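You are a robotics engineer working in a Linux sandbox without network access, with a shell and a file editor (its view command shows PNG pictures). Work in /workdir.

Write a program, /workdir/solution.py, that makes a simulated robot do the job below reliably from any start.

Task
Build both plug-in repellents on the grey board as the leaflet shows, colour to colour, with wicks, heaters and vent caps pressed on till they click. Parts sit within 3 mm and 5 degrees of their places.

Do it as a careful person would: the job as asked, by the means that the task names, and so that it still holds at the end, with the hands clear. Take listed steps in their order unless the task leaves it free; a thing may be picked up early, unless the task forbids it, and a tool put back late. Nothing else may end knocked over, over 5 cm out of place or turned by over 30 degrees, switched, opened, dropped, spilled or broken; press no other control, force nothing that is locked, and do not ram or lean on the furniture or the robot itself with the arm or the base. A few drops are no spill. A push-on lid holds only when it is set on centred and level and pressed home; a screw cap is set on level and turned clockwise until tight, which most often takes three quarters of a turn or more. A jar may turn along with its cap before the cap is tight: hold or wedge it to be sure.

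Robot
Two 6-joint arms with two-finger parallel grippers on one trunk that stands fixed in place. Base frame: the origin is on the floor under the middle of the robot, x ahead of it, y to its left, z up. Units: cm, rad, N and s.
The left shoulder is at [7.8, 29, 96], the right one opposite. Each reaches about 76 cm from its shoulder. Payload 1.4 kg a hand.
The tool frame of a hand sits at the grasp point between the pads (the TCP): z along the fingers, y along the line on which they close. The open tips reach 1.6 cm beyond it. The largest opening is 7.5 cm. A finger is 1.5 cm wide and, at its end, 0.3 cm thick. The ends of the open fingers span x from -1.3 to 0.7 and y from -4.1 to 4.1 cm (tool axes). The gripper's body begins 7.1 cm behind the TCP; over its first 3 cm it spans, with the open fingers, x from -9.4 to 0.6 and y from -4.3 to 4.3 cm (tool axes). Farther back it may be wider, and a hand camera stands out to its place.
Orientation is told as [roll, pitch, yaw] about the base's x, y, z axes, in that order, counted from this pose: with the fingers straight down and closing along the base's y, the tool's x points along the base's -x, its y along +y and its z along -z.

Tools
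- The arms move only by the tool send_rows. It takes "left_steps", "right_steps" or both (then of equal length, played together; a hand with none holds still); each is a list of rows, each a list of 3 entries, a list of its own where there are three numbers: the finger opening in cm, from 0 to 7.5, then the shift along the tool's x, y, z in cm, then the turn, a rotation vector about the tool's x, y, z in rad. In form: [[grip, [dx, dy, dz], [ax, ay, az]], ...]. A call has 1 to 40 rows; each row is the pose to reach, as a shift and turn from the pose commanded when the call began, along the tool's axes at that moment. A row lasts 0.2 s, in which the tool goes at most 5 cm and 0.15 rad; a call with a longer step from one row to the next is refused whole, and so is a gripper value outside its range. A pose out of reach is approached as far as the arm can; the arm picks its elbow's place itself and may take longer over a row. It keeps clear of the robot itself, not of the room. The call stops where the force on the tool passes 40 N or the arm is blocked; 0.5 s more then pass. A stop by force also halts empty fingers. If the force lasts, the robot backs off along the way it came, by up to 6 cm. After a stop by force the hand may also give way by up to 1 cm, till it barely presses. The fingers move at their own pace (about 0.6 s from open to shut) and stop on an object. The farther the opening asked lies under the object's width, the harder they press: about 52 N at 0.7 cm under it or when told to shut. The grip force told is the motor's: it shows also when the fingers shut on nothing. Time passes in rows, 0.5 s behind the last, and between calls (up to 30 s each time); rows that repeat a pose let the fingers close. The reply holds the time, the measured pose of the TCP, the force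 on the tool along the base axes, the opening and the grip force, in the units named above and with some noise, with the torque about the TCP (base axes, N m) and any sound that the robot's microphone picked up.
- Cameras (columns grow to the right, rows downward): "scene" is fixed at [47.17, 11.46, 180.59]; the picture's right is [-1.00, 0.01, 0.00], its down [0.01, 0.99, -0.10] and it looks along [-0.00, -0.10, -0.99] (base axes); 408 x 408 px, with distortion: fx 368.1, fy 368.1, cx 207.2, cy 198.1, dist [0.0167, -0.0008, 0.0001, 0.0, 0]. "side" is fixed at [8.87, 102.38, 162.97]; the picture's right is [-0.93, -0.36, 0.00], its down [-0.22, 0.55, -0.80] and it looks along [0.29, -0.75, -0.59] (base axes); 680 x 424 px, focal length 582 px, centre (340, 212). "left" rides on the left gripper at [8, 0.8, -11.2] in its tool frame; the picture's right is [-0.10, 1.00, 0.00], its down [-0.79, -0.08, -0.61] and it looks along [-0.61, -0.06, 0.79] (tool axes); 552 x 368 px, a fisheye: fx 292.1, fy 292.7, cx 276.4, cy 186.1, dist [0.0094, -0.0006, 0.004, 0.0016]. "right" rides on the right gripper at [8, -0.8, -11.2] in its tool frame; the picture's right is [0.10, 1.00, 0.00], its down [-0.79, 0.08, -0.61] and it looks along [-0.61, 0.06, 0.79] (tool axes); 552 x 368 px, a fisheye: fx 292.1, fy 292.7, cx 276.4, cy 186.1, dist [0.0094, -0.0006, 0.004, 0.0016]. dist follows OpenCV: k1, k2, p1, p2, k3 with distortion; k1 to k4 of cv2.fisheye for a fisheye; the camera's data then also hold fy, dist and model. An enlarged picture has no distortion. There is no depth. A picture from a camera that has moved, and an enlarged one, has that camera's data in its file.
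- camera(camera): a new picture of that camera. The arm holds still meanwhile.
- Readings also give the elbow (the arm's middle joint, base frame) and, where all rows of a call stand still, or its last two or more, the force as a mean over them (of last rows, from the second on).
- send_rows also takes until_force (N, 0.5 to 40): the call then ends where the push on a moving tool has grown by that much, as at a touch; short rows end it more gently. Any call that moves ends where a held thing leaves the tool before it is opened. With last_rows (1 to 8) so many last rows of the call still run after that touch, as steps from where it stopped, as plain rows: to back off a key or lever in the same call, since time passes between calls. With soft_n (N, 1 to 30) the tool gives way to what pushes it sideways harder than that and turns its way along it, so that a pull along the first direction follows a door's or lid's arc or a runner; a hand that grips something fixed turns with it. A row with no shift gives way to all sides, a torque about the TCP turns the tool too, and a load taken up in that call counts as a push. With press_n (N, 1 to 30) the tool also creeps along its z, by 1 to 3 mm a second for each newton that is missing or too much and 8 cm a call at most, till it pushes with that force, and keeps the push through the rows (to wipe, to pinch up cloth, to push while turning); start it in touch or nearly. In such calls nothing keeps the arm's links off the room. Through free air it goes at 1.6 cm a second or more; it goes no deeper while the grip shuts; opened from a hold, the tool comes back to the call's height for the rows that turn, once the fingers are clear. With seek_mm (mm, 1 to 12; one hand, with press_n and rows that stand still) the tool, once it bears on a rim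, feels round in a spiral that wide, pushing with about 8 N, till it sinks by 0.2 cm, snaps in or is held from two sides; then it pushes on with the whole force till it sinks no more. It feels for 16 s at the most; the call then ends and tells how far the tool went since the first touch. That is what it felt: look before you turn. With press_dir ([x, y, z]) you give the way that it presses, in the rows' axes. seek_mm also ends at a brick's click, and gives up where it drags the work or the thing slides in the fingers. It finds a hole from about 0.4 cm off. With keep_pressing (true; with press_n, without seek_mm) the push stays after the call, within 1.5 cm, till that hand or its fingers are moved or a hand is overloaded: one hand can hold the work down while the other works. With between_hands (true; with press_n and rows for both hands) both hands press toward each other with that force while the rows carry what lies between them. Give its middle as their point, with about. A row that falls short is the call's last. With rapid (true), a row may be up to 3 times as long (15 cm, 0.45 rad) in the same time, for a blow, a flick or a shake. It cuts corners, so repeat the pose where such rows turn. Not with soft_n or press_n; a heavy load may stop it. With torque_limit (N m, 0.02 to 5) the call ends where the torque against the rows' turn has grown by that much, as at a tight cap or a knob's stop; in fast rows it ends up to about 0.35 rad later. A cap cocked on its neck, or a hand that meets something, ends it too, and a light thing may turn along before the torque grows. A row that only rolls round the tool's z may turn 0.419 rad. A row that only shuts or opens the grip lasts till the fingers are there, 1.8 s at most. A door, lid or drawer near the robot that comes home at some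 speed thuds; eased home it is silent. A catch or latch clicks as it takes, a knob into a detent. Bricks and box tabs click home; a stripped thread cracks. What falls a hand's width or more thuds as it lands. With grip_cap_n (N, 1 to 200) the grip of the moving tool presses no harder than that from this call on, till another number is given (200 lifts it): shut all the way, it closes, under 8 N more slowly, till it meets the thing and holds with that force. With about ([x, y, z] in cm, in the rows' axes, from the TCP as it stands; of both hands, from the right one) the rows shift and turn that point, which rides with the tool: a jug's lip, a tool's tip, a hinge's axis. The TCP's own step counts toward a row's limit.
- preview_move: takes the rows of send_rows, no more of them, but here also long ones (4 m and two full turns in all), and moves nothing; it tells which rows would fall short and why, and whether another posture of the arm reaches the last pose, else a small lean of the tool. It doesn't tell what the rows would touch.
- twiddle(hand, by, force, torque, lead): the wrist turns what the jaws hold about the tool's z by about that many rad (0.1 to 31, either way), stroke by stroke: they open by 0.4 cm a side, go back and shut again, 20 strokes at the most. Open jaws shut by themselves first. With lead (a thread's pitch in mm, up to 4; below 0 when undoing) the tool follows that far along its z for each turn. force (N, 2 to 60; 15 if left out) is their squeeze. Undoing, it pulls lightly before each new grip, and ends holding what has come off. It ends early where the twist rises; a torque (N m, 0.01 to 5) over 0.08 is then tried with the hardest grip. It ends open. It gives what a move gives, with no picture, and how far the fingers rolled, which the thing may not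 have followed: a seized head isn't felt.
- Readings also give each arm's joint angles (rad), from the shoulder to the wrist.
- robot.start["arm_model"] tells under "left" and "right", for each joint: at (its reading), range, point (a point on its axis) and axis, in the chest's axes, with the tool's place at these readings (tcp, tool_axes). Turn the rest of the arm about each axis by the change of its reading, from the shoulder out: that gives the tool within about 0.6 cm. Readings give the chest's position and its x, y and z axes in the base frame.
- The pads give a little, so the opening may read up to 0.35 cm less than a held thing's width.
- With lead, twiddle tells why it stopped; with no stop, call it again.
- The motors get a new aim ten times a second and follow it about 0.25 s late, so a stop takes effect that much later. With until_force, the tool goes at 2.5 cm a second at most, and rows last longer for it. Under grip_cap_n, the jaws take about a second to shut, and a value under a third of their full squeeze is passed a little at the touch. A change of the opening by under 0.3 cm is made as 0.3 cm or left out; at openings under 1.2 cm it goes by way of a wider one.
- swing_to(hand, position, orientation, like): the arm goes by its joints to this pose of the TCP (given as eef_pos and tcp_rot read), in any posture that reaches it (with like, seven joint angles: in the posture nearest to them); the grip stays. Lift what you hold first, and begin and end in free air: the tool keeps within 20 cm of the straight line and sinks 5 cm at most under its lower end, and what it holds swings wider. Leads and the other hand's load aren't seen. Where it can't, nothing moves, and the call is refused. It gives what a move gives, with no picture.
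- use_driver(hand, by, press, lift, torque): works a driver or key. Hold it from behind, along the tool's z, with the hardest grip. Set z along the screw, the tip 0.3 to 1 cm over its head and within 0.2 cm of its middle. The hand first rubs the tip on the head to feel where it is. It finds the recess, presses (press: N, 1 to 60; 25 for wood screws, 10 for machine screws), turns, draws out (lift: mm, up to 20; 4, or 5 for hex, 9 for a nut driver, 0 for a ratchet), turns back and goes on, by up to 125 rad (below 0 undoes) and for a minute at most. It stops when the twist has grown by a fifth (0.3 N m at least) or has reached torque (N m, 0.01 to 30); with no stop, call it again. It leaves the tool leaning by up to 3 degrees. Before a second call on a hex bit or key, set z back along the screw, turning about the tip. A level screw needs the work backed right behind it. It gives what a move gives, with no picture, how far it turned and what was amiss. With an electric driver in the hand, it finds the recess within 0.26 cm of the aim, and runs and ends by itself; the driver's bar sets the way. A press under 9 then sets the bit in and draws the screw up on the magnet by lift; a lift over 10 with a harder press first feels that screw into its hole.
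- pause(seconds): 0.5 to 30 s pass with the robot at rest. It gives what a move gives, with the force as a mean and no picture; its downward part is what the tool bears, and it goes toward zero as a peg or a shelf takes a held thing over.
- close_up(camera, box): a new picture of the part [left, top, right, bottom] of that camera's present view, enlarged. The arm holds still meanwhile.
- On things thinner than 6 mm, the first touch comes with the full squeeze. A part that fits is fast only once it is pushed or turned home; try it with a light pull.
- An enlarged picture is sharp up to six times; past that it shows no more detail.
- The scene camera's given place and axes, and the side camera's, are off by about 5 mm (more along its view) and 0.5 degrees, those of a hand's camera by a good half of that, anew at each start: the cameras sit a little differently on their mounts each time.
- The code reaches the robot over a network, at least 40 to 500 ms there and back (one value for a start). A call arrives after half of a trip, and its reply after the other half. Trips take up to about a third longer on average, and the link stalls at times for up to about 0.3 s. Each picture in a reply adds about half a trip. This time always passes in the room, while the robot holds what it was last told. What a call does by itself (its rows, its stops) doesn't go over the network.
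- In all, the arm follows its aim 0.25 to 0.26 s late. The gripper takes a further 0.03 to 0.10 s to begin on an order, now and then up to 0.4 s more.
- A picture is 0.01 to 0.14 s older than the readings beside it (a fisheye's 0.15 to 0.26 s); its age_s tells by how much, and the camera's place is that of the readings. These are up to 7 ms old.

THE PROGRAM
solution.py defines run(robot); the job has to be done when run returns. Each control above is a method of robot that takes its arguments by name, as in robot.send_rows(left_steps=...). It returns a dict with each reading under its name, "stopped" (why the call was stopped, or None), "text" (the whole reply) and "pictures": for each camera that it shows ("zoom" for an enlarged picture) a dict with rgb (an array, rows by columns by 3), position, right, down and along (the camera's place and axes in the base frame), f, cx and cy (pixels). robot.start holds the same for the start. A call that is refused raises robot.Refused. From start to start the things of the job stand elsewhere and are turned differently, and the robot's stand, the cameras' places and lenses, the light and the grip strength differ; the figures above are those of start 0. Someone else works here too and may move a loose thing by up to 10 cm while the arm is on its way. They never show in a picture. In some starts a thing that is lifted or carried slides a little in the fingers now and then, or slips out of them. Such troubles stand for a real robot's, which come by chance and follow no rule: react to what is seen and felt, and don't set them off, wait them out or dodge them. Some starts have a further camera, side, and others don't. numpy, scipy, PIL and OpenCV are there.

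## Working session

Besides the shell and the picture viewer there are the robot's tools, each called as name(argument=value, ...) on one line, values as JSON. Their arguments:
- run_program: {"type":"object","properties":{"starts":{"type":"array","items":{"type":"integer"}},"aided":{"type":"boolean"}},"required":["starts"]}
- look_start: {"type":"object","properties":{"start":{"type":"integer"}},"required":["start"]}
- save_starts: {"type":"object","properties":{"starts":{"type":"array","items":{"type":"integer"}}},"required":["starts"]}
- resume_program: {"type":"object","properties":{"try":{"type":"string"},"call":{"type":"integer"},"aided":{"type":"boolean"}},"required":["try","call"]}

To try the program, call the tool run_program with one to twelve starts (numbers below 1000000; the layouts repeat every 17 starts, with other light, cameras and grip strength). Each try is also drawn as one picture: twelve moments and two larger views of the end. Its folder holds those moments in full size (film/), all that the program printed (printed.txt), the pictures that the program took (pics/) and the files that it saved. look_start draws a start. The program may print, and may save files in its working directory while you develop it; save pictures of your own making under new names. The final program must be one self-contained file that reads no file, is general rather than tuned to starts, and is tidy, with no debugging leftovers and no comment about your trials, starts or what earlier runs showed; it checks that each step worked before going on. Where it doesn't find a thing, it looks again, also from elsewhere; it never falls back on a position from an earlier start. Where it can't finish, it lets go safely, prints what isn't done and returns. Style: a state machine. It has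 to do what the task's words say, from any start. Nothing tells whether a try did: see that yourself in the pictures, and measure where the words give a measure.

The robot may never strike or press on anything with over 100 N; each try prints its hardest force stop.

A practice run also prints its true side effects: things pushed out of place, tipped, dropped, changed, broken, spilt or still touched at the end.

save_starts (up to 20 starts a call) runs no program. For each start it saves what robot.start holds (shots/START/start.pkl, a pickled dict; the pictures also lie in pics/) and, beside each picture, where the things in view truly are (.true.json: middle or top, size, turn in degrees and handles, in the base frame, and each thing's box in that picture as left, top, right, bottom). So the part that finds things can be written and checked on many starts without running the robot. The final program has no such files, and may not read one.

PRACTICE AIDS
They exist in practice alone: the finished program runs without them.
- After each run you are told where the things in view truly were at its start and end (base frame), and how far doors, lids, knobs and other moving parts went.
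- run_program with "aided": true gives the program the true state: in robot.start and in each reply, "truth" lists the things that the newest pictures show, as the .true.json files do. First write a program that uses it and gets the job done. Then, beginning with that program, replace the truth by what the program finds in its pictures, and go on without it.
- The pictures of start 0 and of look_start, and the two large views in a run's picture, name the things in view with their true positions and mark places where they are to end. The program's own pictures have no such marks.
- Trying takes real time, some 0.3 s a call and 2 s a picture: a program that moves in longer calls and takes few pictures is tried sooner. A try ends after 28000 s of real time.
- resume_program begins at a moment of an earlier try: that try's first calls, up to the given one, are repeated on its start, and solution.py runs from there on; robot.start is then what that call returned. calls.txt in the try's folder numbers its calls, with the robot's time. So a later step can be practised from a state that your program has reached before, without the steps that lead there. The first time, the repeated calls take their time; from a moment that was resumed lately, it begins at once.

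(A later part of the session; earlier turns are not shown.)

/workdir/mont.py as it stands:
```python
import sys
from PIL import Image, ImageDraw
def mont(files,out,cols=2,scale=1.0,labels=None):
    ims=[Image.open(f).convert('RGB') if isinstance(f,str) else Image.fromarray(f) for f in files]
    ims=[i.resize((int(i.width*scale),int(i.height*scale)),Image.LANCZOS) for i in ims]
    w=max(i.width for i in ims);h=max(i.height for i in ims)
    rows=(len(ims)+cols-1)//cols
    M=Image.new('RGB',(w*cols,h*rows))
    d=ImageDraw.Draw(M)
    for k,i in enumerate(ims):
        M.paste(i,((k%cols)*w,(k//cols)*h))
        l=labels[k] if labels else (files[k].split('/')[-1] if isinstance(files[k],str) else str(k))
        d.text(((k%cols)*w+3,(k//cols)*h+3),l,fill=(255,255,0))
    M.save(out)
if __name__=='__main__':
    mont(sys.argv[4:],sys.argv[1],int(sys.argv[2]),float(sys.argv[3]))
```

```bash
cd /workdir && cat src/h_room.py h_dev.py
```

```text
# ---------------------------------------------------------------- what stands where

LEAST_SCORE = {"board": 0.45, "leaflet": 0.45, "block": 0.5, "heater": 0.45, "cap": 0.5, "bottle": 0.42, "wick": 0.6}
STOCK = [(BOARD, 1), (LEAFLET, 1), (BLOCK, 2), *[(kind, 1) for kind in (*HEATER.values(), *CAP.values())],
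         (BOTTLE, 2), (WICK, 2)]


def rests_on(upper, lower):
    return upper.middle[2] > lower.middle[2] + 1 and lower.distance(upper.points).min() < 0.5


def both_ways(kind, frame):
    """The pose, and for a turned part that lies on its side also the pose end for end."""
    return [frame] + ([turned_about(frame, kind.middle, np.pi)] if kind.turned and abs(frame[2, 2]) < 0.5 else [])


class Room:
    """The model of the table and what is on it."""

    def __init__(self, robot):
        self.things, self.spots, self.mounted = [Thing(ROBOT, np.eye(4))], np.zeros((0, 2)), {}
        self.cameras = [FixedCamera(robot, name) for name in ("scene", "side") if name in robot.start["pictures"]]

    def all(self, kind):
        return [thing for thing in self.things if thing.kind is kind]

    def without(self, *left_out):
        return [thing for thing in self.things if thing not in left_out]

    @property
    def board(self):
        return self.all(BOARD)[0]

    def mount(self, part, frame):
        """Notes that a part sits on the board, and so goes wherever that goes."""
        part.pose, self.mounted[part] = frame, inv(self.board.pose) @ frame

    def loose(self, *left_out):
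        return [thing for thing in self.without(*left_out, *self.mounted) if thing.kind not in (ROBOT, LEAFLET)]

    def missing(self):
        return [kind for kind, count in STOCK if len(self.all(kind)) < count]

    def confirm(self, camera, paints, kind, frame, known):
        """Looks closely at a likely pose. Gives the true pose, or None if no such thing is there."""
        if kind is not LEAFLET:
            paints = Paints(camera.look(around(apply(frame, kind.middle), kind.radius + 3.5)), paints.table)
        score, frame = max((paints.polish(kind, start, 2.5, known) for start in both_ways(kind, frame)), key=lambda row: row[0])
        grain = max(kind.radius / 14, 0.3)
        share, frame = refine(paints.view, kind.shape, frame, [thing.body for thing in known], frame,
                              springs((grain, grain, 0.01), (0.001, 0.001, 0.1)), grain * np.array([1.5, 1, 0.6, 0.4]))
        note("confirm", kind.name, round(score, 2), round(share, 2), apply(frame, kind.middle))  # DEV
        return frame if score > LEAST_SCORE[kind.name] and share > 0.25 else None

    def candidates(self, paints, kind):
        """Lists of (score, pose) for a kind of thing, from its likeliest ways to rest to the less likely ones."""
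        if kind.name == "heater":
            yield sorted((paints.polish(kind, block.pose @ spin(Z * angle) @ HEATER_ON_BLOCK, 2, self.things)
                          for block in self.all(BLOCK) for angle in (0, np.pi)), key=lambda row: -row[0])
        yield paints.search(kind, kind.rests[:1], self.things)
        if kind.rests[1:]:
            yield paints.search(kind, kind.rests[1:], self.things)

    def find(self, camera, paints, kind, count):
        """Searches an overview till count things of the kind are known."""
        for found in self.candidates(paints, kind):
            for score, frame in found[:count + 2]:
                vacant = all(thing.distance(apply(frame, kind.cloud)).min() > -1.2 for thing in self.all(kind))
                if score > 0.8 * LEAST_SCORE[kind.name] and vacant:
                    frame = self.confirm(camera, paints, kind, frame, self.things)
                    self.things += [Thing(kind, frame)] if frame is not None else []
                if len(self.all(kind)) == count:
                    return

    def search(self, camera, paints):
        for kind, count in STOCK:
            if len(self.all(kind)) < count:
                self.find(camera, paints, kind, count)
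            if kind is BOARD and self.all(BOARD):
                for part, frame in self.mounted.items():
                    part.pose = self.board.pose @ frame

    def check(self, camera, paints, thing):
        """Follows a known thing that may have shifted a little, and forgets it if it is gone."""
        others = self.without(thing, *[other for other in self.loose() if other.handled and rests_on(other, thing)])
        score, frame = paints.polish(thing.kind, thing.pose, 2.5, others)
        moved = np.linalg.norm(apply(frame, thing.kind.cloud) - thing.points, axis=1).max() > 0.7 + 0.05 * thing.kind.radius
        if score < 0.8 * LEAST_SCORE[thing.kind.name]:
            frame = None
        elif moved or thing.handled:
            frame = self.confirm(camera, paints, thing.kind, frame, others)
        else:
            frame = thing.pose
        note("check", thing.kind.name, round(score, 2), "gone" if frame is None else (frame - thing.pose)[:3, 3])  # DEV
        if frame is None:
            self.things.remove(thing)
        else:
            thing.pose, thing.handled = frame, False

    def survey(self, held):
        """Brings the model up to date from the fixed cameras."""
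        for camera in self.cameras:
            paints = Paints(camera.overview())
            if camera is self.cameras[0]:
                for thing in self.loose(*held):
                    self.check(camera, paints, thing)
                spots = grid(*[np.arange(low, high, 2.5) for low, high in WORK_AREA.T]).reshape(-1, 2)
                self.spots = spots[paints.bare(spots, 5.5)]
            self.search(camera, paints)
            if not self.missing():
                break

    def is_disturbed(self):
        """Whether bare table shows where a loose thing should be."""
        places = np.array([thing.middle[:2] for thing in self.loose()])
        return Paints(self.cameras[0].overview()).bare(places, 1.5).any()

    def is_on_table(self, point):
        return len(self.spots) > 10 and (ConvexHull(self.spots).equations @ [*point[:2], 1]).max() < 1.0

    def free_spots(self, part):
        """Some places, well apart, to set the part down on: roomy, in easy reach and not far from it."""
        points = on_table(self.spots)
        room = np.min([thing.distance(points + Z * height) for thing in self.without(part) for height in (0.5, 6.0)], axis=0)
        reach = np.min([np.linalg.norm(self.spots - base[:2], axis=1) for base in BASE.values()], axis=0)
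        worth = np.minimum(room, 13) - 0.25 * np.abs(reach - 42) - 0.08 * np.linalg.norm(points - part.middle, axis=1)
        spots = []
        for index in np.argsort(-worth):
            if room[index] > part.kind.radius + 1.5 and all(np.linalg.norm(self.spots[index] - spot) > 6 for spot in spots):
                spots.append(self.spots[index])
        return spots[:10]

    def rests(self, part):
        """Poses, with their costs, in which the part can wait for a new grip. A heater stands best on a block."""
        kind, yaws = part.kind, [spin(Z * angle) for angle in np.radians(np.arange(0, 360, 20))]
        is_heater = kind.name == "heater"
        rests = [(pose((*spot, TABLE_Z)) @ yaw @ rest, 1.0 * is_heater + 0.7 * index) for spot in self.free_spots(part)
                 for index, rest in enumerate(kind.rests[:2]) for yaw in (yaws[:1] if is_spinless(kind, rest) else yaws)]
        for block, yaw, x, y in itertools.product(self.all(BLOCK) * is_heater, yaws, (-1, 1), (-6.5, -2, 2, 6.5)):
            heater = Thing(kind, block.pose @ pose((x, y, BLOCK_TOP)) @ yaw @ pose(-HEATER_WEIGHT))
            if (block.distance(apply(heater.pose, HEATER_PINS)).min() > 0.7
                    and clearances(self.without(part, block), heater.points, 2.0).min() > 1):
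                rests.append((heater.pose, 0.0))
        return rests


import pickle, time, os, io
np.set_printoptions(precision=2, suppress=True, linewidth=200)
T0 = time.time()
DEV = dict(n=0, calls=0, clock=0.0, fits=[], job=None, snaps={}, rec=None)
KINDS = [BOARD, BLOCK, LEAFLET, BOTTLE, WICK, ROBOT, *HEATER.values(), *CAP.values()]
class Pk(pickle.Pickler):
    def persistent_id(s, o):
        if isinstance(o, Rec): return 'robot'
        if DEV['rec'] and o is DEV['rec'].Refused: return 'refused'
        if isinstance(o, type) and globals().get(o.__name__) is o and o.__module__.startswith(('<', '__main')): return ('cls', o.__name__)
        if isinstance(o, Kind) and any(o is k for k in KINDS): return KINDS.index(o)
        if isinstance(o, dict) and 'rgb' in o and DEV['rec']:
            for k, v in DEV['rec'].start['pictures'].items():
                if v is o: return ('pic', k)
class Upk(pickle.Unpickler):
    def persistent_load(s, i): return DEV['rec'] if i == 'robot' else DEV['rec'].Refused if i == 'refused' else (globals()[i[1]] if i[0] == 'cls' else dict(DEV['lens'][i[1]])) if isinstance(i, tuple) else KINDS[i]
    def find_class(s, m, n): return globals()[n] if n in globals() and m not in ('numpy', 'builtins', 'collections') and not m.startswith('numpy') else super().find_class(m, n)
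def note(*a):
    line = f"[{DEV['calls']} {DEV['clock']:.0f}s {time.time() - T0:.0f}] " + " ".join(str(x) for x in a)
    open('notes.txt', 'a').write(line + "\n")
    if a[0] == 'state' and DEV['job'] is not None:
        b = io.BytesIO()
        try: Pk(b).dump(DEV['job']); DEV['snaps'][DEV['calls']] = (a[1], b.getvalue())
        except Exception as e: print('snap failed', e)
def keep(view, bodies, others, tag):
    im = np.ascontiguousarray(view.rgb.clip(0, 255).astype(np.uint8))
    DEV['n'] += 1; job = DEV['job']
    DEV['fits'].append(dict(n=DEV['n'], tag=tag, jpg=cv2.imencode('.png', im)[1], camera=view.camera.copy(), f=view.f, centre=view.centre, frame=bodies[0][1],
        things=[(t.kind.name, t.kind.paints, t.pose.copy()) for t in job.room.things[1:]], tool=job.arm.tool, gap=job.arm.opening, part=job.room.things.index(job.part)-1 if job.part in job.room.things else None))
    for s, T in bodies:
        e = Edges(view, s, T, others)
        if not len(e): continue
        o, f = find_edges(view, e, 3)
        for p, oo, ff in zip(e.pixels, o, f):
            cv2.circle(im, tuple((p * 16).astype(int)), 16, (0, 255, 0) if (abs(oo) < 1.5 and ff > 0.3) else (255, 0, 0), -1, cv2.LINE_AA, 4)
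    cv2.imwrite(f"fit{DEV['calls']:03d}_{DEV['n']:03d}_{tag}.jpg", im[..., ::-1])
class Rec:
    def __init__(s, r): s.r = r; s.start = r.start; s.Refused = r.Refused
    def __getattr__(s, n):
        def f(**k):
            o = getattr(s.r, n)(**k)
            DEV['calls'] += 1
            DEV['clock'] = o.get('clock', DEV['clock'])
            if n not in ('camera', 'close_up', 'preview_move'):
                for h in HANDS:
                    if h + '_steps' in k or n == 'pause':
                        rows = k.get(h + '_steps', [[0, [0] * 3, [0] * 3]])
                        extra = {a: b for a, b in o.items() if not a.startswith(('left_', 'right_', 'chest', 'left joints', 'right joints')) and a not in ('text', 'clock', 'pictures') and b is not None}
                        open('log.txt', 'a').write(f"[{DEV['calls']} {DEV['clock']:.1f}] {h[0]} n{len(rows)} g{rows[-1][0]:.1f} {np.array(rows[-1][1])} {np.array(rows[-1][2])} { {a: np.round(b, 2).tolist() for a, b in k.items() if 'steps' not in a} } -> "
                            f"{np.array(o[h + '_eef_pos'])} q{np.array(o[h + '_joint angles'])} F{np.array(o.get(h + '_mean force', o[h + '_wrist_force']))} gap {o[h + '_finger_gap']} {o[h + '_grip_force']} {extra}\n")
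            if o.get('heard'): note('  HEARD', o['heard'])
            return o
        return f
def restore(robot, folder, call):
    rec = DEV['rec'] = Rec(robot)
    data = pickle.load(open(f'/workdir/runs/{folder}/snaps.pkl', 'rb')); DEV['lens'] = data['lens']
    state, blob = data['snaps'][call]; DEV['calls'] = call
    DEV['job'] = Upk(io.BytesIO(blob)).load()
    return DEV['job'], state
def run(robot):
    try:
        if RESUME:
            job, state = restore(robot, *RESUME)
            if 'experiment' in globals(): experiment(job, state)
            else: job.run(getattr(job, state))
        else:
            DEV['rec'] = Rec(robot); DEV['lens'] = robot.start['pictures']
            job = DEV['job'] = Job(DEV['rec'])
            job.run(job.survey)
    finally:
        pickle.dump(DEV['fits'], open('fits.pkl', 'wb')); pickle.dump(dict(snaps=DEV['snaps'], lens=DEV.get('lens')), open('snaps.pkl', 'wb'))
```

```bash
cd /workdir && cat src/i_job.py
```

```text
# ---------------------------------------------------------------- the job

STEPS = {"bottle": {colour: BOTTLE for colour in SIDES}, "wick": {colour: WICK for colour in SIDES},
         "heater": HEATER, "cap": CAP}
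PRESS_FORCES, MOST_PRESSES, MOST_EFFORT = (19, 29, 36, 38), 5, 22


def fit(view, kind, frame, others, reach, stiffness):
    """Finds a thing within reach (cm) of its expected pose in a close view. Gives the share that fits, and the pose."""
    ray, grain, best = apply(frame, kind.middle) - view.camera[:3, 3], 0.15 + 0.03 * kind.radius, (0.0, frame)
    for farther, yaw in ((0, 0), (0.07, 0), (-0.07, 0), (0, 0.1), (0, -0.1), (0, 0.22), (0, -0.22))[:7 if reach > 2 else 3]:
        start = turned_about(shifted(frame, farther * ray), kind.middle, yaw)
        start = slide(view, kind.shape, start, others, reach, grain)[1]
        result = refine(view, kind.shape, start, others, frame, stiffness, grain * np.array([2, 1.4, 1, 0.6, 0.3, 0.15]))
        best = max(best, result, key=lambda row: row[0])
        if best[0] > 0.62:
            break
    keep(view, [(kind.shape, best[1])], others, kind.name)  # DEV
    return best


def aligned(kind, frame, goal):
    """The goal pose; for a turned part, spun about its axis to lie nearest to frame."""
    if not kind.turned:
        return goal
    relative = inv(goal) @ frame
    return goal @ spin(Z * math.atan2(relative[1, 0] - relative[0, 1], relative[0, 0] + relative[1, 1]))


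def misfit(part, seat):
    """How far the part strays sideways from over its seat at the most, and how high over it it is."""
    off = inv(aligned(part.kind, part.pose, seat)) @ part.pose
    return np.linalg.norm((apply(off, part.kind.cloud) - part.kind.cloud)[:, :2], axis=1).max(), off[2, 3]


class Job:
    """The state machine. Each state is a method that gives the next state."""

    def __init__(self, robot):
        self.room, self.arms = Room(robot), [Arm(robot, hand) for hand in HANDS]
        self.failures = Trouble, robot.Refused, np.linalg.LinAlgError
        self.arm = self.part = self.place = self.move = None
        self.built, self.unheard, self.presses, self.effort = {}, [], 0, 0

    def run(self, state):
        while state:
            note("state", state.__name__)  # DEV
            try:
                state = state()
            except self.failures as trouble:
                print("Trouble:", trouble)
                note("TROUBLE", trouble)  # DEV
                self.effort += 2
                state = self.recover if self.effort < MOST_EFFORT + 8 else self.give_up

    @property
    def way(self):
        return SEATS[self.place[0]]

    def seat(self, name, colour):
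        """Where a part belongs. A wick goes by its bottle, which has some play in its ring."""
        seat = self.room.board.pose @ pose((SIDES[colour], RING_Y, SEATS[name].height))
        if name == "wick":
            seat[:2, 3] = apply(self.built["bottle", colour].pose, Z * 5)[:2]
        return seat

    def take_arm(self, arm):
        for other in self.arms:
            if other is not arm:
                other.park(self.room.things)
        self.arm = arm

    # ------------------------------------------------------------ seeing with the hand's camera

    def bodies_near(self, left_out):
        tool = self.arm.tool[:3, 3]
        return [self.arm.fingers] + [thing.body for thing in self.room.without(left_out)
                                     if np.linalg.norm(thing.middle - tool) < 32]

    def sight(self, thing, reach):
        """Corrects the arm's place by a thing that it sees. Gives the picture, which also takes in the current part."""
        arm, kind = self.arm, thing.kind
        if arm.mount_share < 0.6 and arm.opening > 2.5 and not arm.part:
            arm.calibrate()
        view = arm.look(np.vstack([thing.points, around(thing.middle, kind.radius * 0.6 + reach), self.part.points]))
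        fits = [fit(view, kind, frame, self.bodies_near(thing), reach, springs(1.5, 0.06))
                for frame in both_ways(kind, thing.pose)[:2 if reach > 2 else 1]]
        share, seen = max(fits, key=lambda row: row[0])
        offset = apply(seen, kind.middle) - thing.middle
        note("sight", kind.name, [round(row[0], 2) for row in fits], offset, np.degrees(turn_of(seen @ inv(thing.pose))))  # DEV
        if share < 0.42 or share > fits[0][0] + 0.1 or (np.linalg.norm(offset) > 2.5 and not thing.doubted):
            thing.handled = thing.doubted = True
            raise Trouble(f"the {kind.name} is not where it was")
        if thing is not self.room.board:
            thing.pose = turned_about(thing.pose, kind.middle, turn_of(fits[0][1] @ inv(thing.pose))[2])
        arm.believe(thing.pose @ inv(fits[0][1]) @ arm.tool)
        note("  arm", arm.hand, arm.shift, np.degrees(turn_of(arm.twist)), "q", arm.joints(arm.tool)[0])  # DEV
        view.camera = arm.tool @ arm.mount
        return view

    def measure(self, view, starts, stiffness):
        """The pose of the current part as this picture shows it, or else a closer one; None if neither does."""
        part, best = self.part, (0.38, None)
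        for closer in (False, True)[view is None:]:
            view = self.arm.look(around(part.middle, part.kind.radius + 1.0)) if closer else view
            for start in starts:
                share, seen = 0.0, start
                for _ in range(4):
                    before, (share, seen) = seen, fit(view, part.kind, seen, self.bodies_near(part), 1.2, stiffness)
                    if angle_between(before, seen) < 0.01:
                        break
                best = max(best, (share, seen), key=lambda row: row[0])
                note("measure", closer, round(share, 2))  # DEV
                if best[0] > 0.57:
                    return best[1]
        return best[1]

    def sight_held(self, view=None):
        """Finds how the part sits in the fingers, in which it may have slid or swung."""
        arm = self.arm
        starts = [arm.tool @ spin(Y * pitch) @ inv(arm.grip.tool) for pitch in (0, 0.25, -0.25)]
        seen = self.measure(view, starts, springs((0.4, 0.04, 0.4), (0.02, 0.12, 0.03), arm.tool[:3, :3]))
        if seen is not None:
            note("held", (apply(seen, self.part.kind.middle) - self.part.middle) @ arm.tool[:3, :3], np.degrees(turn_of(seen @ inv(self.part.pose)) @ arm.tool[:3, :3]))  # DEV
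            arm.grip = arm.grip._replace(tool=inv(seen) @ arm.tool)
            arm.take_along()

    def sight_with_bottle(self, bottle):
        """Finds the held wick and the bottle that takes it in one close picture."""
        view = self.arm.look(np.vstack([around(self.part.middle, WICK.radius + 0.8), bottle.points]))
        self.sight_held(view)
        share, seen = fit(view, BOTTLE, bottle.pose, self.bodies_near(bottle), 0.5, springs((0.1, 0.1, 0.01), 0.002))
        note("support", round(share, 2), (seen - bottle.pose)[:3, 3])  # DEV
        if share > 0.45:
            self.room.mount(bottle, seen)

    def sight_seated(self, reach):
        """Gives the height over its seat of the part that was put there, unless it has gone astray."""
        part, seat = self.part, self.seat(*self.place)
        seen = self.measure(self.sight(self.room.board, reach), [part.pose], springs((0.2, 0.2, 0.6), 0.06))
        if seen is not None:
            self.room.mount(part, seen)
        stray, height = misfit(part, seat)
        note("seated", (inv(seat) @ part.pose)[:3, 3], np.degrees(turn_of(inv(aligned(part.kind, part.pose, seat)) @ part.pose)), round(stray, 2))  # DEV
        if not self.arm.clicked and (seen is None or stray > 0.9 or height > self.way.engaged + 0.2):
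            self.unseat()
        return height

    def unseat(self):
        del self.room.mounted[self.part]
        raise Trouble(f"the {self.place[0]} does not sit on its place")

    # ------------------------------------------------------------ states: finding and choosing

    def survey(self):
        self.take_arm(None)
        self.room.survey([arm.part for arm in self.arms])
        return self.look_around if self.room.missing() else self.choose

    def look_around(self):
        """Searches with the hands' cameras for what the fixed ones don't show."""
        for arm, bearing in itertools.product(self.arms, (0.6, 0.0, -0.6)):
            if self.room.missing() and not any(other.part for other in self.arms):
                self.take_arm(arm)
                heading, arm.gap = OUTWARD[arm.hand] * bearing, 7.5
                arm.travel(self.room.things, pose(BASE[arm.hand] + turn(Z * heading) @ (34, 0, 2), hand_axes(heading, 0.0)))
                self.room.search(arm, Paints(arm.overview()))
        return self.choose

    def glance(self):
        return self.survey if self.room.is_disturbed() else self.choose

    def choose(self):
        """Takes the next step of the leaflet, with the part and seat that suit each other best."""
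        room, self.effort = self.room, self.effort + 1
        steps = [(name, colour) for name in STEPS for colour in SIDES if (name, colour) not in self.built]
        if not steps or self.effort > MOST_EFFORT or not room.all(BOARD):
            return self.finish
        if self.part in room.mounted and self.place in steps:
            return self.press
        if any(arm.part for arm in self.arms):
            return self.replan
        options = [(plan_move(room.things, self.arms, part, self.seat(*place), room.rests(part)), part, place)
                   for place in steps if place[0] == steps[0][0]
                   for part in room.all(STEPS[place[0]][place[1]]) if part not in room.mounted]
        if not options:
            raise Trouble(f"no {steps[0][0]} is in sight")

        def total(option):
            move, part, place = option
            rest = [other.cost if other else 100 for other, thing, seat in options if thing is not part and seat != place]
            return min(rest, default=0) + (1.01 * move.cost - 0.5 * (move.arm is self.arm) if move else 101)

        self.move, self.part, self.place = min(options, key=total)
        note("choose", self.place, self.part.middle, [row[0] and round(float(row[0].cost), 1) for row in options], self.move and (self.move.arm.hand, self.move.grip.width, self.move.seated))  # DEV
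        self.presses = 0
        return self.fetch if self.move else self.drag

    def replan(self, direct=True):
        """Finds a new way on for the part that is in the hand."""
        arm = next(arm for arm in self.arms if arm.part)
        self.effort += 1
        self.take_arm(arm)
        move = plan_move(self.room.things, self.arms, self.part, self.seat(*self.place), self.room.rests(self.part),
                         (arm, arm.grip), direct and self.effort < MOST_EFFORT)
        self.move = (move or self.move._replace(goal=self.move.start, seated=False))._replace(start=self.move.start)
        return self.carry

    # ------------------------------------------------------------ states: moving a part

    def hover(self, aim, height, gap):
        """Brings the hand over the tool pose that aim gives for the part as it is seen. Gives that pose."""
        arm = self.arm
        arm.gap = gap
        arm.travel(self.room.things, backed(aim(), height))
        for reach in (3.5, 1.0, 1.0):
            self.sight(self.part, reach)
            tool = aim()
            above = backed(tool, arm.tool[2, 3] - tool[2, 3])
            if distance_between(above, arm.tool) < 1.0 and angle_between(above, arm.tool) < 0.06:
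                break
            arm.line(backed(tool, height - 1))
        return tool

    def drag(self):
        part = self.part
        drag = plan_drag(self.room.things, self.arms, part, self.room.is_on_table)
        if drag is None:
            raise Trouble(f"the {part.kind.name} is out of reach")
        arm = drag.arm
        self.take_arm(arm)
        tool = self.hover(lambda: tip_pose(top_of(part), drag.tool[:3, :3]), 4.0, 3.0)
        arm.gap, part.handled = 0.0, True
        arm.line(shifted(tool, Z * 2.0))
        arm.settle(shifted(tool, Z * 0.5), 0.15)
        arm.touch(4, [arm.tool] * 6)
        note("on top", arm.tool[:3, 3] - tool[:3, 3], arm.force)  # DEV
        arm.touch(4, [shifted(arm.tool, drag.shift * part) for part in np.linspace(0.05, 1, 20)])
        arm.line(shifted(arm.tool, Z * 4.0))
        part.pose = shifted(part.pose, (arm.tool - tool)[:3, 3] * [1, 1, 0])
        return self.survey

    def fetch(self):
        part, move, arm = self.part, self.move, self.move.arm
        self.take_arm(arm)
        part.pose = move.start
        tool = self.hover(lambda: part.pose @ move.grip.tool, HOVER, move.grip.gap)
        if not is_usable(self.room.things, arm, tool, move.grip.gap):
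            return self.choose
        arm.line(backed(tool, 3.5), backed(tool, 1.0))
        for _ in range(3):
            stopped = arm.line(tool, pace=0.5, until_force=15)
            if distance_between(tool, arm.tool) < 0.2:
                break
        note("down", stopped, arm.tool[:3, 3] - tool[:3, 3], arm.force)  # DEV
        if distance_between(tool, arm.tool) > 0.6:
            part.handled = True
            raise Trouble(f"the fingers don't get down to the {part.kind.name}")
        arm.grasp(part, move.grip)
        arm.line(shifted(arm.tool, Z * HOVER), pace=1.2)
        return self.carry

    def carry(self):
        arm, move = self.arm, self.move
        arm.travel(self.room.things, shifted(move.goal, Z * (self.way.clear if move.seated else HOVER)) @ arm.grip.tool)
        return self.insert if move.seated else self.set_down

    def set_down(self):
        arm, part, goal = self.arm, self.part, self.move.goal
        for block in self.room.all(BLOCK):
            if rests_on(Thing(part.kind, goal), block):
                on_block = inv(block.pose) @ goal
                self.sight(block, 3.0)
                goal = block.pose @ on_block
        self.sight_held()
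        tool = aligned(part.kind, part.pose, goal) @ arm.grip.tool
        arm.line(shifted(tool, Z * 3.0), shifted(tool, Z * 1.5))
        arm.touch(3, [shifted(tool, Z * (arm.tool - tool)[2, 3])] * 10)
        note("set down", arm.tool[:3, 3] - tool[:3, 3], arm.force)  # DEV
        arm.believe(shifted(arm.tool, Z * np.clip((tool - arm.tool)[2, 3], -1.5, 1.5)))
        arm.let_go(arm.grip.gap)
        part.pose = shifted(goal, (part.pose - goal)[:3, 3] * [1, 1, 0])
        arm.line(backed(arm.tool, HOVER))
        return self.survey if any(thing.doubted and thing.handled for thing in self.room.things) else self.choose

    def line_up(self):
        """Brings the held part to just over its seat. Gives the tool pose that has it home, if that can be had."""
        arm, part, way = self.arm, self.part, self.way
        for attempt in range(6):
            view = self.sight(self.room.board, 0.8 if attempt else 3.0)
            if part.kind is WICK:
                self.sight_with_bottle(self.built["bottle", self.place[1]])
            else:
                self.sight_held(view)
            seat = self.seat(*self.place)
            stray, height = misfit(part, seat)
            home = aligned(part.kind, part.pose, seat) @ arm.grip.tool
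            note("align", (inv(seat) @ part.pose)[:3, 3], round(stray, 2))  # DEV
            if height < way.mouth + 0.7 and stray < 0.22 + 0.04 * attempt:
                return home
            if not is_usable(self.room.without(part), arm, shifted(home, Z * way.lowest), arm.grip.gap):
                return None
            arm.line(shifted(home, Z * max(height, way.mouth + 0.8)), shifted(home, Z * way.mouth), pace=0.8)
        raise Trouble(f"the {part.kind.name} does not line up with its place")

    def insert(self):
        arm, part, way = self.arm, self.part, self.way
        arm.clicked = False
        for attempt, force in enumerate((8, 12, 16)):
            home = self.line_up()
            if home is None:
                return self.replan
            stopped = arm.line(shifted(home, Z * ((arm.tool - home)[2, 3] - 0.25)), shifted(home, Z * (way.lowest or -0.2)),
                               pace=0.45, until_force=force)
            note("lowered", bool(stopped), arm.tool[:3, 3] - home[:3, 3], arm.force)  # DEV
            if (attempt or part.kind is not WICK) and (arm.tool - home)[2, 3] > way.engaged:
                arm.send([arm.tool] * 4, press_n=8, press_dir=(-arm.read[2, :3]).tolist(), seek_mm=4)
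                note("sought", arm.tool[:3, 3] - home[:3, 3], arm.force, arm.reply["stopped"])  # DEV
            if (arm.tool - home)[2, 3] < way.engaged or arm.clicked:
                arm.let_go(arm.grip.gap)
                self.room.mount(part, aligned(part.kind, part.pose, self.seat(*self.place)))
                arm.line(backed(arm.tool, 4.0))
                return self.verify if arm.clicked or part.kind in (BOTTLE, WICK) else self.press
            arm.line(shifted(home, Z * way.mouth))
        raise Trouble(f"the {part.kind.name} does not go in")

    # ------------------------------------------------------------ states: pressing home and checking

    def straddle(self, tool):
        """Sets the fingers about the wick's rod. A wick that leans has its collar on the bottle's rim: they right it."""
        arm, part = self.arm, self.part
        bore, collar, top = apply(part.pose, np.outer((1.9, 5.3, 6.5), Z)) * [1, 1, 0]
        upright, lean, leans = shifted(tool, bore - collar), top - bore, misfit(part, self.seat(*self.place))[1] > 0.33
        arm.line(*[shifted(upright, lean + Z * height) for height in (2.0, 0.7)], pace=0.8)
        arm.set_gap(self.way.press_gap)
        if leans:
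            stops = [shifted(upright, Z * 0.7 + shift) for shift in (-0.4 * unit(lean), 0.3 * unit(lean), 0)]
            arm.line(*stops, pace=0.2)
        return upright

    def press(self):
        part, way = self.part, self.way
        arm, tool = plan_press(self.room.things, self.arms, part, self.arm)
        if arm is None:
            raise Trouble(f"the {part.kind.name} can't be pressed home")
        self.take_arm(arm)
        arm.gap, arm.clicked = 2.8, False
        arm.travel(self.room.things, shifted(tool, Z * 3.8))
        if part.kind is BOTTLE:
            return self.verify
        for reach in (3.0, 0.8):
            self.sight_seated(reach)
            tool = tip_pose(apply(part.pose, way.press_point), tool[:3, :3])
            if np.linalg.norm((tool - arm.tool)[:2, 3]) < 1.0:
                break
            arm.line(shifted(tool, Z * 2.8))
        self.presses += 1
        home = tip_pose(apply(self.seat(*self.place), way.press_point), tool[:3, :3])
        if part.kind is WICK:
            tool = self.straddle(tool)
        else:
            arm.gap = way.press_gap
            arm.line(shifted(tool, Z * 2.0), shifted(tool, Z * 0.6), pace=0.8)
        arm.touch(6, [shifted(tool, Z * (arm.tool - tool)[2, 3])] * 7)
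        note("touch", arm.tool[:3, 3] - home[:3, 3], arm.force)  # DEV
        is_perched = part.kind is WICK and (arm.tool - home)[2, 3] > 0.42 and self.presses < 3
        arm.push(lowest_tip(tool[:3, :3]), () if is_perched else PRESS_FORCES)
        note("eased", arm.tool[:3, 3] - home[:3, 3], arm.force)  # DEV
        arm.gap = 2.8
        arm.line(shifted(arm.tool, Z * 1.0), shifted(arm.tool, Z * 4.0))
        return self.verify

    def verify(self):
        part, seat = self.part, self.seat(*self.place)
        height = self.sight_seated(1.5)
        if part.kind is BOTTLE:
            if height > 0.35:
                self.unseat()
        elif not self.arm.clicked:
            if self.presses < MOST_PRESSES:
                return self.press
            if height > 0.3:
                self.unseat()
            self.unheard.append(self.place)
        if part.kind is BOTTLE:
            seat[:2, 3] = part.middle[:2]
        self.room.mount(part, seat)
        self.built[self.place], self.effort = part, 0
        return self.glance

    # ------------------------------------------------------------ states: trouble and the end

    def recover(self):
        """Gets the hand clear. What it still holds is put aside; then the table is looked at anew."""
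        arm = self.arm
        if arm and not arm.parked:
            if arm.part and arm.opening < 0.25:
                arm.part = None
            arm.line(shifted(arm.tool, Z * 3.5) if arm.part else backed(arm.tool, 3.5))
            if arm.part:
                self.part.doubted = True
                return self.replan(direct=False)
        return self.survey

    def give_up(self):
        """Lowers whatever is still held till it rests, and lets go of it."""
        for arm in self.arms:
            with contextlib.suppress(*self.failures):
                if arm.part:
                    arm.touch(3, [arm.tool] * 25)
                    arm.let_go(arm.grip.gap)
                    arm.line(backed(arm.tool, HOVER))
        return self.finish

    def finish(self):
        for arm in self.arms:
            with contextlib.suppress(*self.failures):
                arm.park(self.room.things)
        undone = [f"{colour} {name}" for name in STEPS for colour in SIDES if (name, colour) not in self.built]
        print("Not done: " + ", ".join(undone) if undone else "Both repellents are built.")
        for name, colour in self.unheard:
            print(f"The {colour} {name} sits on its place, but was not heard to click.")


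def run(robot):
    job = Job(robot)
    job.run(job.survey)
```

```bash
cd /workdir && ls runs | tail -8 && ls runs/019_start25 | head -80 && head -70 runs/019_start25/notes.txt && cat k3.py
```

```text
016_start4
016_start6
017_start4
017_start6
018_start4
018_start6
019_start17
019_start25
calls.txt
film
film.png
fit017_001_bottle.jpg
fit023_002_board.jpg
fit023_003_bottle.jpg
fit025_004_board.jpg
fit025_005_bottle.jpg
fit025_006_bottle.jpg
fit025_007_bottle.jpg
fit025_008_bottle.jpg
fit025_009_bottle.jpg
fit027_010_bottle.jpg
fit027_011_bottle.jpg
fit035_012_bottle.jpg
fit041_013_board.jpg
fit041_014_bottle.jpg
fit041_015_bottle.jpg
fit041_016_bottle.jpg
fit041_017_bottle.jpg
fit041_018_bottle.jpg
fit041_019_bottle.jpg
fit041_020_bottle.jpg
fit041_021_bottle.jpg
fit041_022_bottle.jpg
fit042_023_bottle.jpg
fit042_024_bottle.jpg
fit042_025_bottle.jpg
fit042_026_bottle.jpg
fit042_027_bottle.jpg
fit044_028_board.jpg
fit044_029_bottle.jpg
fit044_030_bottle.jpg
fit044_031_bottle.jpg
fit044_032_bottle.jpg
fit044_033_bottle.jpg
fit044_034_bottle.jpg
fit046_035_board.jpg
fit046_036_bottle.jpg
fit046_037_bottle.jpg
fit046_038_bottle.jpg
fit046_039_bottle.jpg
fit046_040_bottle.jpg
fit046_041_bottle.jpg
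fit050_042_board.jpg
fit050_043_bottle.jpg
fit050_044_bottle.jpg
fit051_045_bottle.jpg
fit051_046_bottle.jpg
fit051_047_bottle.jpg
fit051_048_bottle.jpg
fits.pkl
log.txt
notes.txt
pics
printed.txt
snaps.pkl
solution.py
[0 0s 0] state survey
[4 9s 43] confirm board 0.84 0.92 [48.22  8.16 77.2 ]
[4 9s 44] confirm leaflet 0.65 0.74 [69.24 -5.38 87.25]
[5 9s 50] confirm block 0.73 0.64 [72.64 25.17 76.35]
[6 9s 53] confirm block 0.78 0.81 [41.89 -5.34 76.35]
[7 9s 56] confirm heater 0.88 0.89 [74.8  22.96 79.7 ]
[8 9s 59] confirm heater 0.84 0.81 [43.96 -7.63 79.7 ]
[9 9s 61] confirm cap 0.96 0.89 [75.84 43.53 74.85]
[10 9s 63] confirm cap 0.97 0.89 [30.03  5.32 74.85]
[11 9s 66] confirm bottle 0.87 0.74 [ 47.46 -26.54  76.7 ]
[12 9s 68] confirm bottle 0.89 0.68 [62.04 21.08 76.7 ]
[13 9s 76] confirm wick 0.96 0.89 [59.03 31.41 75.15]
[14 9s 78] confirm wick 0.91 0.9 [64.96 12.89 75.15]
[14 9s 78] state choose
[14 9s 80] choose ('bottle', 'blue') [ 47.46 -26.54  76.7 ] [2.9, 2.2, 1.0, 0.8] ('right', 3.6, True)
[14 9s 80] state fetch
[16 35s 99] mount 0.4 [0.1  0.05 0.07]
[17 35s 101] sight bottle [0.7] [-0.52 -0.38  0.21] [ 0.9  -1.01 -0.01]
[17 35s 101]   arm right [ 0.62  0.47 -0.22] [-0.9   1.01  0.  ] q [ 0.07  0.37  2.09  0.09 -0.06 -0.08]
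[19 39s 110] down None [-0.15 -0.03  0.  ] [1.  0.4 1.1]
[20 41s 115] gripped 3.38 26.2 [ 0.05  0.03 -0.03]
[21 43s 123] state carry
[22 47s 140] state insert
[23 47s 144] sight board [0.92] [-0.04  0.56  0.16] [0.79 1.05 0.3 ]
[23 47s 144]   arm right [ 0.54  0.04 -0.5 ] [-1.68 -0.04 -0.32] q [0.85 0.92 1.07 0.55 0.06 0.1 ]
[23 47s 144] measure False 0.76
[23 47s 144] held [-0.25  0.    0.25] [-0.06 -0.29  0.07]
[23 47s 144] align [-0.06  0.18  6.61] 0.24
[25 50s 159] sight board [0.82] [-0.05  0.09  0.  ] [ 0.21 -0.01  0.05]
[25 50s 159]   arm right [ 0.6  -0.04 -0.52] [-1.89 -0.02 -0.37] q [0.84 0.99 1.12 0.44 0.05 0.1 ]
[25 50s 159] measure False 0.51
[25 50s 160] measure False 0.57
[25 50s 160] held [-0.24  0.   -0.33] [ 0.16  9.01 -0.52]
[25 50s 160] align [-0.3   0.46  2.18] 0.57
[25 50s 160] state replan
[25 50s 161] state carry
[26 58s 193] state set_down
[27 58s 197] measure True 0.59
[27 58s 197] held [ 0.3  -0.05  0.25] [ 0.04 -8.79 -0.7 ]
[29 64s 219] set down [ 0.01 -0.05  0.14] [-0.03 -0.2   0.37]
[31 67s 227] state choose
[31 67s 229] choose ('bottle', 'blue') [ 29.5  -15.57  76.7 ] [2.1, 2.2, 0.4, 0.8] ('left', 3.6, True)
[31 67s 229] state fetch
[34 81s 262] mount 0.82 [ 0.06 -0.3   0.07]
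[35 81s 265] sight bottle [0.74] [-0.34  0.49  0.5 ] [ 0.18  2.09 -0.01]
[35 81s 265]   arm left [ 0.13 -0.47 -0.49] [-0.18 -2.09  0.  ] q [-1.09  0.91  1.09  0.81  0.03  0.12]
[37 86s 274] down None [ 0.12  0.   -0.06] [ 0.  -0.1  0.1]
[38 88s 280] gripped 3.33 25.8 [-0.02  0.11  0.09]
[39 90s 291] state carry
[40 94s 314] state insert
[41 94s 317] sight board [0.92] [-0.46 -0.5  -0.77] [ 0.07  0.67 -0.64]
[41 94s 317]   arm left [0.42 0.02 0.25] [-0.24 -2.76  0.64] q [-0.4   0.62  1.48  0.88 -0.25 -0.93]
[41 94s 318] measure False 0.57
[41 94s 319] measure False 0.56
[41 94s 320] measure False 0.49
[42 94s 336] measure True 0.33
[42 94s 337] measure True 0.59
[42 94s 337] held [-0.39 -0.03  1.15] [-0.05  0.46  0.54]
[42 94s 337] align [ 0.17 -1.18  6.53] 1.2
[44 102s 365] sight board [0.87] [-0.11 -0.17 -0.  ] [ 0.11 -0.12 -0.22]
[44 102s 365]   arm left [0.52 0.19 0.25] [-0.34 -2.64  0.86] q [-0.43  0.68  1.58  0.74 -0.25 -0.96]
[44 102s 366] measure False 0.55
[44 102s 367] measure False 0.59
[44 102s 367] held [-0.12  0.02  0.34] [-0.43  2.78  0.33]
[44 102s 367] align [ 0.01 -0.23  1.71] 0.53
[46 106s 391] sight board [0.85] [ 0.    0.04 -0.05] [0.12 0.   0.04]
[46 106s 391]   arm left [0.52 0.16 0.29] [-0.47 -2.64  0.83] q [-0.46  0.64  1.64  0.69 -0.3  -0.98]
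[46 106s 391] measure False 0.46
[46 106s 392] measure False 0.58
[46 106s 392] held [0.02 0.02 0.25] [-0.04  4.77 -0.09]
from lay import *
def load(folder):
    return pickle.load(open(f'runs/{folder}/fits.pkl','rb'))
def view_of(r):
    im=cv2.imdecode(r['jpg'],1)
    v=View(dict(rgb=im,right=X,down=Y,along=Z,position=Z,f=r['f'],cx=r['centre'][0]+.5,cy=r['centre'][1]+.5),r['camera']); return v
def things_of(r): return [Thing(kind_of(n,p),P) for n,p,P in r['things']]
if __name__=='__main__':
  F=load('017_start4')
  for n in (24,27,30,33,50):
    r=F[n-1]; v=view_of(r); T=things_of(r); part=T[r['part']]; tool=r['tool']
    others=[(fingers_shape(round(r['gap'],2)),tool)]+[t.body for t in T if t is not part and np.linalg.norm(t.middle-tool[:3,3])<32]
    K=springs((0.4, 0.04, 0.4), (0.02, 0.12, 0.03), tool[:3, :3])
    print(n,r['tag'],'start pitch',np.degrees(math.asin((inv(tool)@part.pose)[0,2])).round(1))
    for p0 in (-.2,-.1,0,.1,.2):
        fr=tool@spin(Y*p0)@inv(tool)@part.pose; out=[]
        for k in range(4):
            s,fr=fit(v,WICK,fr,others,1.2,K); out.append((round(s,2),round(np.degrees(math.asin((inv(tool)@fr)[0,2])),1)))
        print('   ',p0,out,apply(inv(tool)@fr,(0,0,4.65)))
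```

View /workdir/start0/pics/000_side.png

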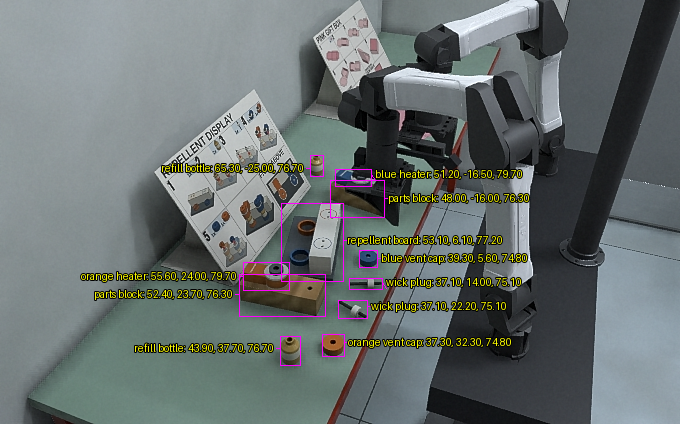

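```bash
cd /workdir && d=runs/019_start25; python3 mont.py /tmp/m.png 3 0.75 $d/fit023_003_bottle.jpg $d/fit025_009_bottle.jpg $d/fit027_011_bottle.jpg $d/fit042_027_bottle.jpg $d/fit044_034_bottle.jpg $d/fit046_041_bottle.jpg; sed -n 70,100p $d/notes.txt; sed -n 1,30p $d/log.txt | cut -c1-250
```

```text
[46 106s 392] held [0.02 0.02 0.25] [-0.04  4.77 -0.09]
[46 106s 392] align [-0.04  0.19  1.66] 0.28
[47 110s 414] lowered True [0.2  0.17 0.49] [-0.1  0.2  0.3]
[49 114s 427] state verify
[50 114s 429] sight board [0.88] [0.08 0.03 0.01] [0.08 0.01 0.04]
[50 114s 429]   arm left [0.45 0.14 0.27] [-0.55 -2.65  0.79] q [-0.49  0.57  1.68  0.69 -0.38 -1.  ]
[50 114s 430] measure False 0.31
[51 114s 436] measure True 0.27
[51 114s 436] seated [0. 0. 0.] [0. 0. 0.] 0.0
[51 114s 436] TROUBLE the bottle does not sit on its place
[51 114s 436] state recover
[52 118s 442] state survey
[54 124s 462] check board 0.75 [0. 0. 0.]
[54 124s 462] check block 0.76 [0. 0. 0.]
[54 124s 462] check block 0.77 [0. 0. 0.]
[54 124s 462] check heater 0.82 [0. 0. 0.]
[54 124s 462] check heater 0.79 [0. 0. 0.]
[54 124s 462] check cap 0.87 [0. 0. 0.]
[54 124s 462] check cap 0.93 [0. 0. 0.]
[55 124s 465] confirm bottle 0.59 0.15 [47.45 14.8  77.9 ]
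[55 124s 465] check bottle 0.57 gone
[55 124s 465] check bottle 0.64 [0. 0. 0.]
[55 124s 465] check wick 0.91 [0. 0. 0.]
[55 124s 465] check wick 0.87 [0. 0. 0.]
[57 124s 472] confirm bottle 0.43 0.08 [35.42  4.46 76.7 ]
[58 124s 478] confirm bottle 0.4 0.06 [36.73  5.83 75.8 ]
[59 124s 481] confirm bottle 0.45 0.09 [61.25 22.94 75.8 ]
[59 124s 481] state look_around
[64 138s 512] confirm bottle 0.36 0.17 [63.11 20.97 75.8 ]
[67 142s 527] confirm bottle 0.4 0.1 [49.44 15.7  76.7 ]
[68 142s 534] confirm bottle 0.38 0.09 [51.7  15.33 75.8 ]
[1 3.7] l n15 g7.5 [ 18.62   4.27 -12.49] [-0.39 -0.39 -1.53] {} -> [  5.83  52.03 110.16] q[-1.58 -0.38  0.    1.66  1.35  1.57 -0.01] F[ 0.2  0.  -0.9] gap 7.5 0.0 {}
[2 9.4] r n24 g7.5 [ 25.54 -40.04 -10.27] [ 0.41 -0.39  1.54] {} -> [  6.07 -51.81 110.19] q[-1.56 -0.39  0.    1.66  1.35  1.58  0.01] F[-0.2 -0.9 -0.1] gap 7.5 0.0 {}
[15 34.8] r n23 g5.4 [35.41 41.2  11.28] [-0.92 -0.05 -1.49] {} -> [ 47.16 -26.47  82.97] q[ 0.07  0.37  0.    2.09  0.09  1.51 -0.08] F[-0.3  0.   1. ] gap 5.41 0.0 {}
[18 37.8] r n4 g5.4 [ 3.02 -0.52  3.38] [-0.01 -0.02 -0.  ] {} -> [ 46.78 -27.16  78.5 ] q[ 0.04  0.47  0.    2.17 -0.1   1.48 -0.11] F[-0.3  1.   0.7] gap 5.41 0.2 {}
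[19 39.3] r n3 g5.4 [0.73 0.12 0.72] [ 0.   -0.01  0.  ] {'until_force': 15} -> [ 46.42 -27.09  77.5 ] q[ 0.05  0.49  0.    2.2  -0.15  1.49 -0.1 ] F[1.  0.4 1.1] gap 5.41 0.0 {}
[20 41.3] r n1 g0.0 [0. 0. 0.] [-0.  0. -0.] {'grip_cap_n': 30} -> [ 46.5  -27.04  77.49] q[ 0.05  0.49  0.    2.2  -0.16  1.49 -0.11] F[-0.48 -0.05  0.25] gap 3.38 26.2 {}
[21 43.2] r n5 g0.0 [-3.17  0.05 -4.5 ] [0. 0. 0.] {} -> [ 46.58 -27.14  82.88] q[ 0.04  0.34  0.    2.14  0.05  1.48 -0.11] F[-0.8 -0.3 -0.8] gap 3.38 26.1 {}
[22 47.1] r n15 g0.0 [-5.9  39.66  1.87] [-0.3   0.   -0.45] {} -> [44.96 12.99 85.66] q[0.85 0.92 0.   1.06 0.55 1.64 0.1 ] F[ 0.4 -0.1 -0.9] gap 3.38 26.7 {}
[24 50.3] r n7 g0.0 [ 2.53 -0.01  3.97] [-0.02  0.01  0.01] {} -> [45.17 12.97 80.78] q[0.84 0.99 0.   1.11 0.44 1.62 0.1 ] F[ 0.2  0.2 -0.3] gap 3.38 26.0 {}
[26 57.8] r n18 g0.0 [ 24.88 -10.63 -19.68] [-0.31 -0.16 -0.38] {} -> [ 28.38 -15.89  82.48] q[ 0.3  -0.09  0.    2.72 -0.01  0.97 -0.75] F[ 0.   0.8 -0.2] gap 3.38 25.8 {}
[28 60.7] r n5 g0.0 [ 2.09 -0.44  2.32] [-0.    0.15  0.01] {} -> [ 28.76 -15.94  79.31] q[ 0.36  0.09  0.    2.65 -0.02  1.09 -0.74] F[0.2 0.2 0.4] gap 3.38 25.5 {}
[29 63.6] r n10 g0.0 [ 0.02  0.08 -0.01] [ 0.01  0.01 -0.  ] {'press_n': 3, 'press_dir': [0.59, -0.03, 0.81]} -> [ 28.68 -15.99  77.97] q[ 0.38  0.15  0.    2.66 -0.09  1.11 -0.74] F[-0.03 -0.2   0.37] gap 3.38 25.8 {}
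[30 64.9] r n1 g5.4 [0. 0. 0.] [-0. -0.  0.] {} -> [ 28.73 -15.88  77.97] q[ 0.38  0.15  0.    2.67 -0.1   1.11 -0.73] F[-0.18 -0.04  0.77] gap 5.37 0.1 {}
[31 66.6] r n4 g5.4 [-3.19  0.07 -4.48] [ 0.  0. -0.] {} -> [ 29.01 -15.82  83.38] q[ 0.38 -0.07  0.    2.57  0.2   1.11 -0.73] F[ 1.2  0.1 -0.7] gap 5.37 0.0 {}
[32 73.8] r n24 g5.4 [ 18.5    9.6  -45.99] [1.5  0.   2.35] {} -> [  5.78 -51.89 110.42] q[-1.58 -0.38  0.    1.65  1.36  1.57 -0.01] F[ 0.8  0.4 -0.3] gap 5.37 0.0 {}
[33 81.1] l n32 g5.4 [ 72.12 -23.7   -9.01] [1.13 0.04 2.55] {} -> [ 29.65 -15.53  83.03] q[ 1.09  0.92  0.    1.09  0.81  1.54 -0.12] F[-0.6  0.   0.9] gap 5.41 0.1 {}
[36 84.1] l n4 g5.4 [ 2.01 -0.18  3.76] [ 0.04  0.02 -0.  ] {} -> [ 29.23 -14.85  78.95] q[ 1.08  0.96  0.    1.17  0.71  1.49 -0.13] F[ 0.4 -0.6  0.2] gap 5.41 0.0 {}
[37 85.6] l n3 g5.4 [0.28 0.09 1.08] [-0.01 -0.   -0.  ] {'until_force': 15} -> [ 29.42 -14.89  77.77] q[ 1.07  0.98  0.    1.19  0.67  1.49 -0.13] F[ 0.  -0.1  0.1] gap 5.41 0.1 {}
[38 87.5] l n1 g0.0 [0. 0. 0.] [-0.  0. -0.] {'grip_cap_n': 30} -> [ 29.42 -14.9   77.75] q[ 1.07  0.98  0.    1.19  0.67  1.49 -0.13] F[ 0.15 -0.14  1.35] gap 3.33 25.8 {}
[39 89.5] l n5 g0.0 [-1.71 -0.2  -5.22] [-0. -0. -0.] {} -> [ 29.29 -14.88  82.78] q[ 1.08  0.91  0.    1.11  0.82  1.49 -0.13] F[-0.7  1.  -1.3] gap 3.33 25.9 {}
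[40 94.1] l n18 g0.0 [ 19.48  25.   -10.13] [-0.57 -0.   -1.68] {} -> [45.55 14.02 85.79] q[0.4  0.62 0.   1.49 0.88 1.82 0.93] F[-0.8  0.9 -0.7] gap 3.32 27.0 {}
[43 101.7] l n8 g0.0 [ 2.44 -0.49  4.09] [-0. -0.  0.] {} -> [44.84 13.04 81.26] q[0.43 0.68 0.   1.58 0.74 1.82 0.95] F[-0.2  0.2  0.2] gap 3.32 28.3 {}
[45 105.8] l n3 g0.0 [ 0.42 -0.03 -0.26] [ 0.01 -0.06 -0.  ] {} -> [44.5  12.69 81.34] q[0.46 0.64 0.   1.64 0.68 1.87 0.98] F[-0.2  0.5  0.5] gap 3.32 27.3 {}
[47 110.5] l n6 g0.0 [0.87 0.03 1.78] [ 0.   -0.08  0.  ] {'until_force': 8} -> [44.41 12.77 80.04] q[0.49 0.63 0.   1.73 0.56 1.95 0.99] F[-0.1  0.2  0.3] gap 3.32 28.1 {'stopped': "stopped in row 6 (left hand): the force on the tool changed by as m
[48 112.2] l n1 g5.4 [0. 0. 0.] [-0.  0. -0.] {} -> [44.37 12.72 80.03] q[0.49 0.63 0.   1.73 0.56 1.96 0.99] F[-0.43  0.29  0.73] gap 5.42 0.1 {}
[49 113.6] l n3 g5.4 [-1.7   0.12 -3.62] [-0. -0. -0.] {} -> [44.23 12.72 83.65] q[0.49 0.56 0.   1.68 0.69 1.95 0.99] F[ 0.5  0.2 -0.5] gap 5.42 0.0 {}
[52 118.0] l n3 g5.4 [-1.48  0.11 -3.17] [ 0. -0. -0.] {} -> [44.13 12.79 87.3 ] q[0.49 0.51 0.   1.61 0.81 1.95 0.99] F[-0.1  0.7 -0.9] gap 5.42 0.0 {}
[53 124.1] l n26 g5.4 [  1.86  53.72 -24.86] [-0.45 -0.06 -0.92] {} -> [  5.87  51.85 109.96] q[-1.58 -0.38  0.    1.67  1.35  1.57 -0.  ] F[ 0.1 -0.6 -0.5] gap 5.42 0.0 {}
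[60 134.3] l n14 g7.5 [  8.42 -27.72   9.38] [0.2  0.48 0.98] {} -> [33.64 49.1  97.94] q[-0.59  0.45  0.    1.28  1.44  1.6  -0.  ] F[-1.3 -0.2 -1.1] gap 7.5 0.0 {}
[62 137.7] l n7 g7.5 [  5.64 -19.26  -0.35] [0.   0.01 0.6 ] {} -> [39.88 29.99 97.77] q[ 0.01  0.49  0.    1.24  1.47  1.58 -0.01] F[-1.  -1.1 -0.5] gap 7.5 0.0 {}
```

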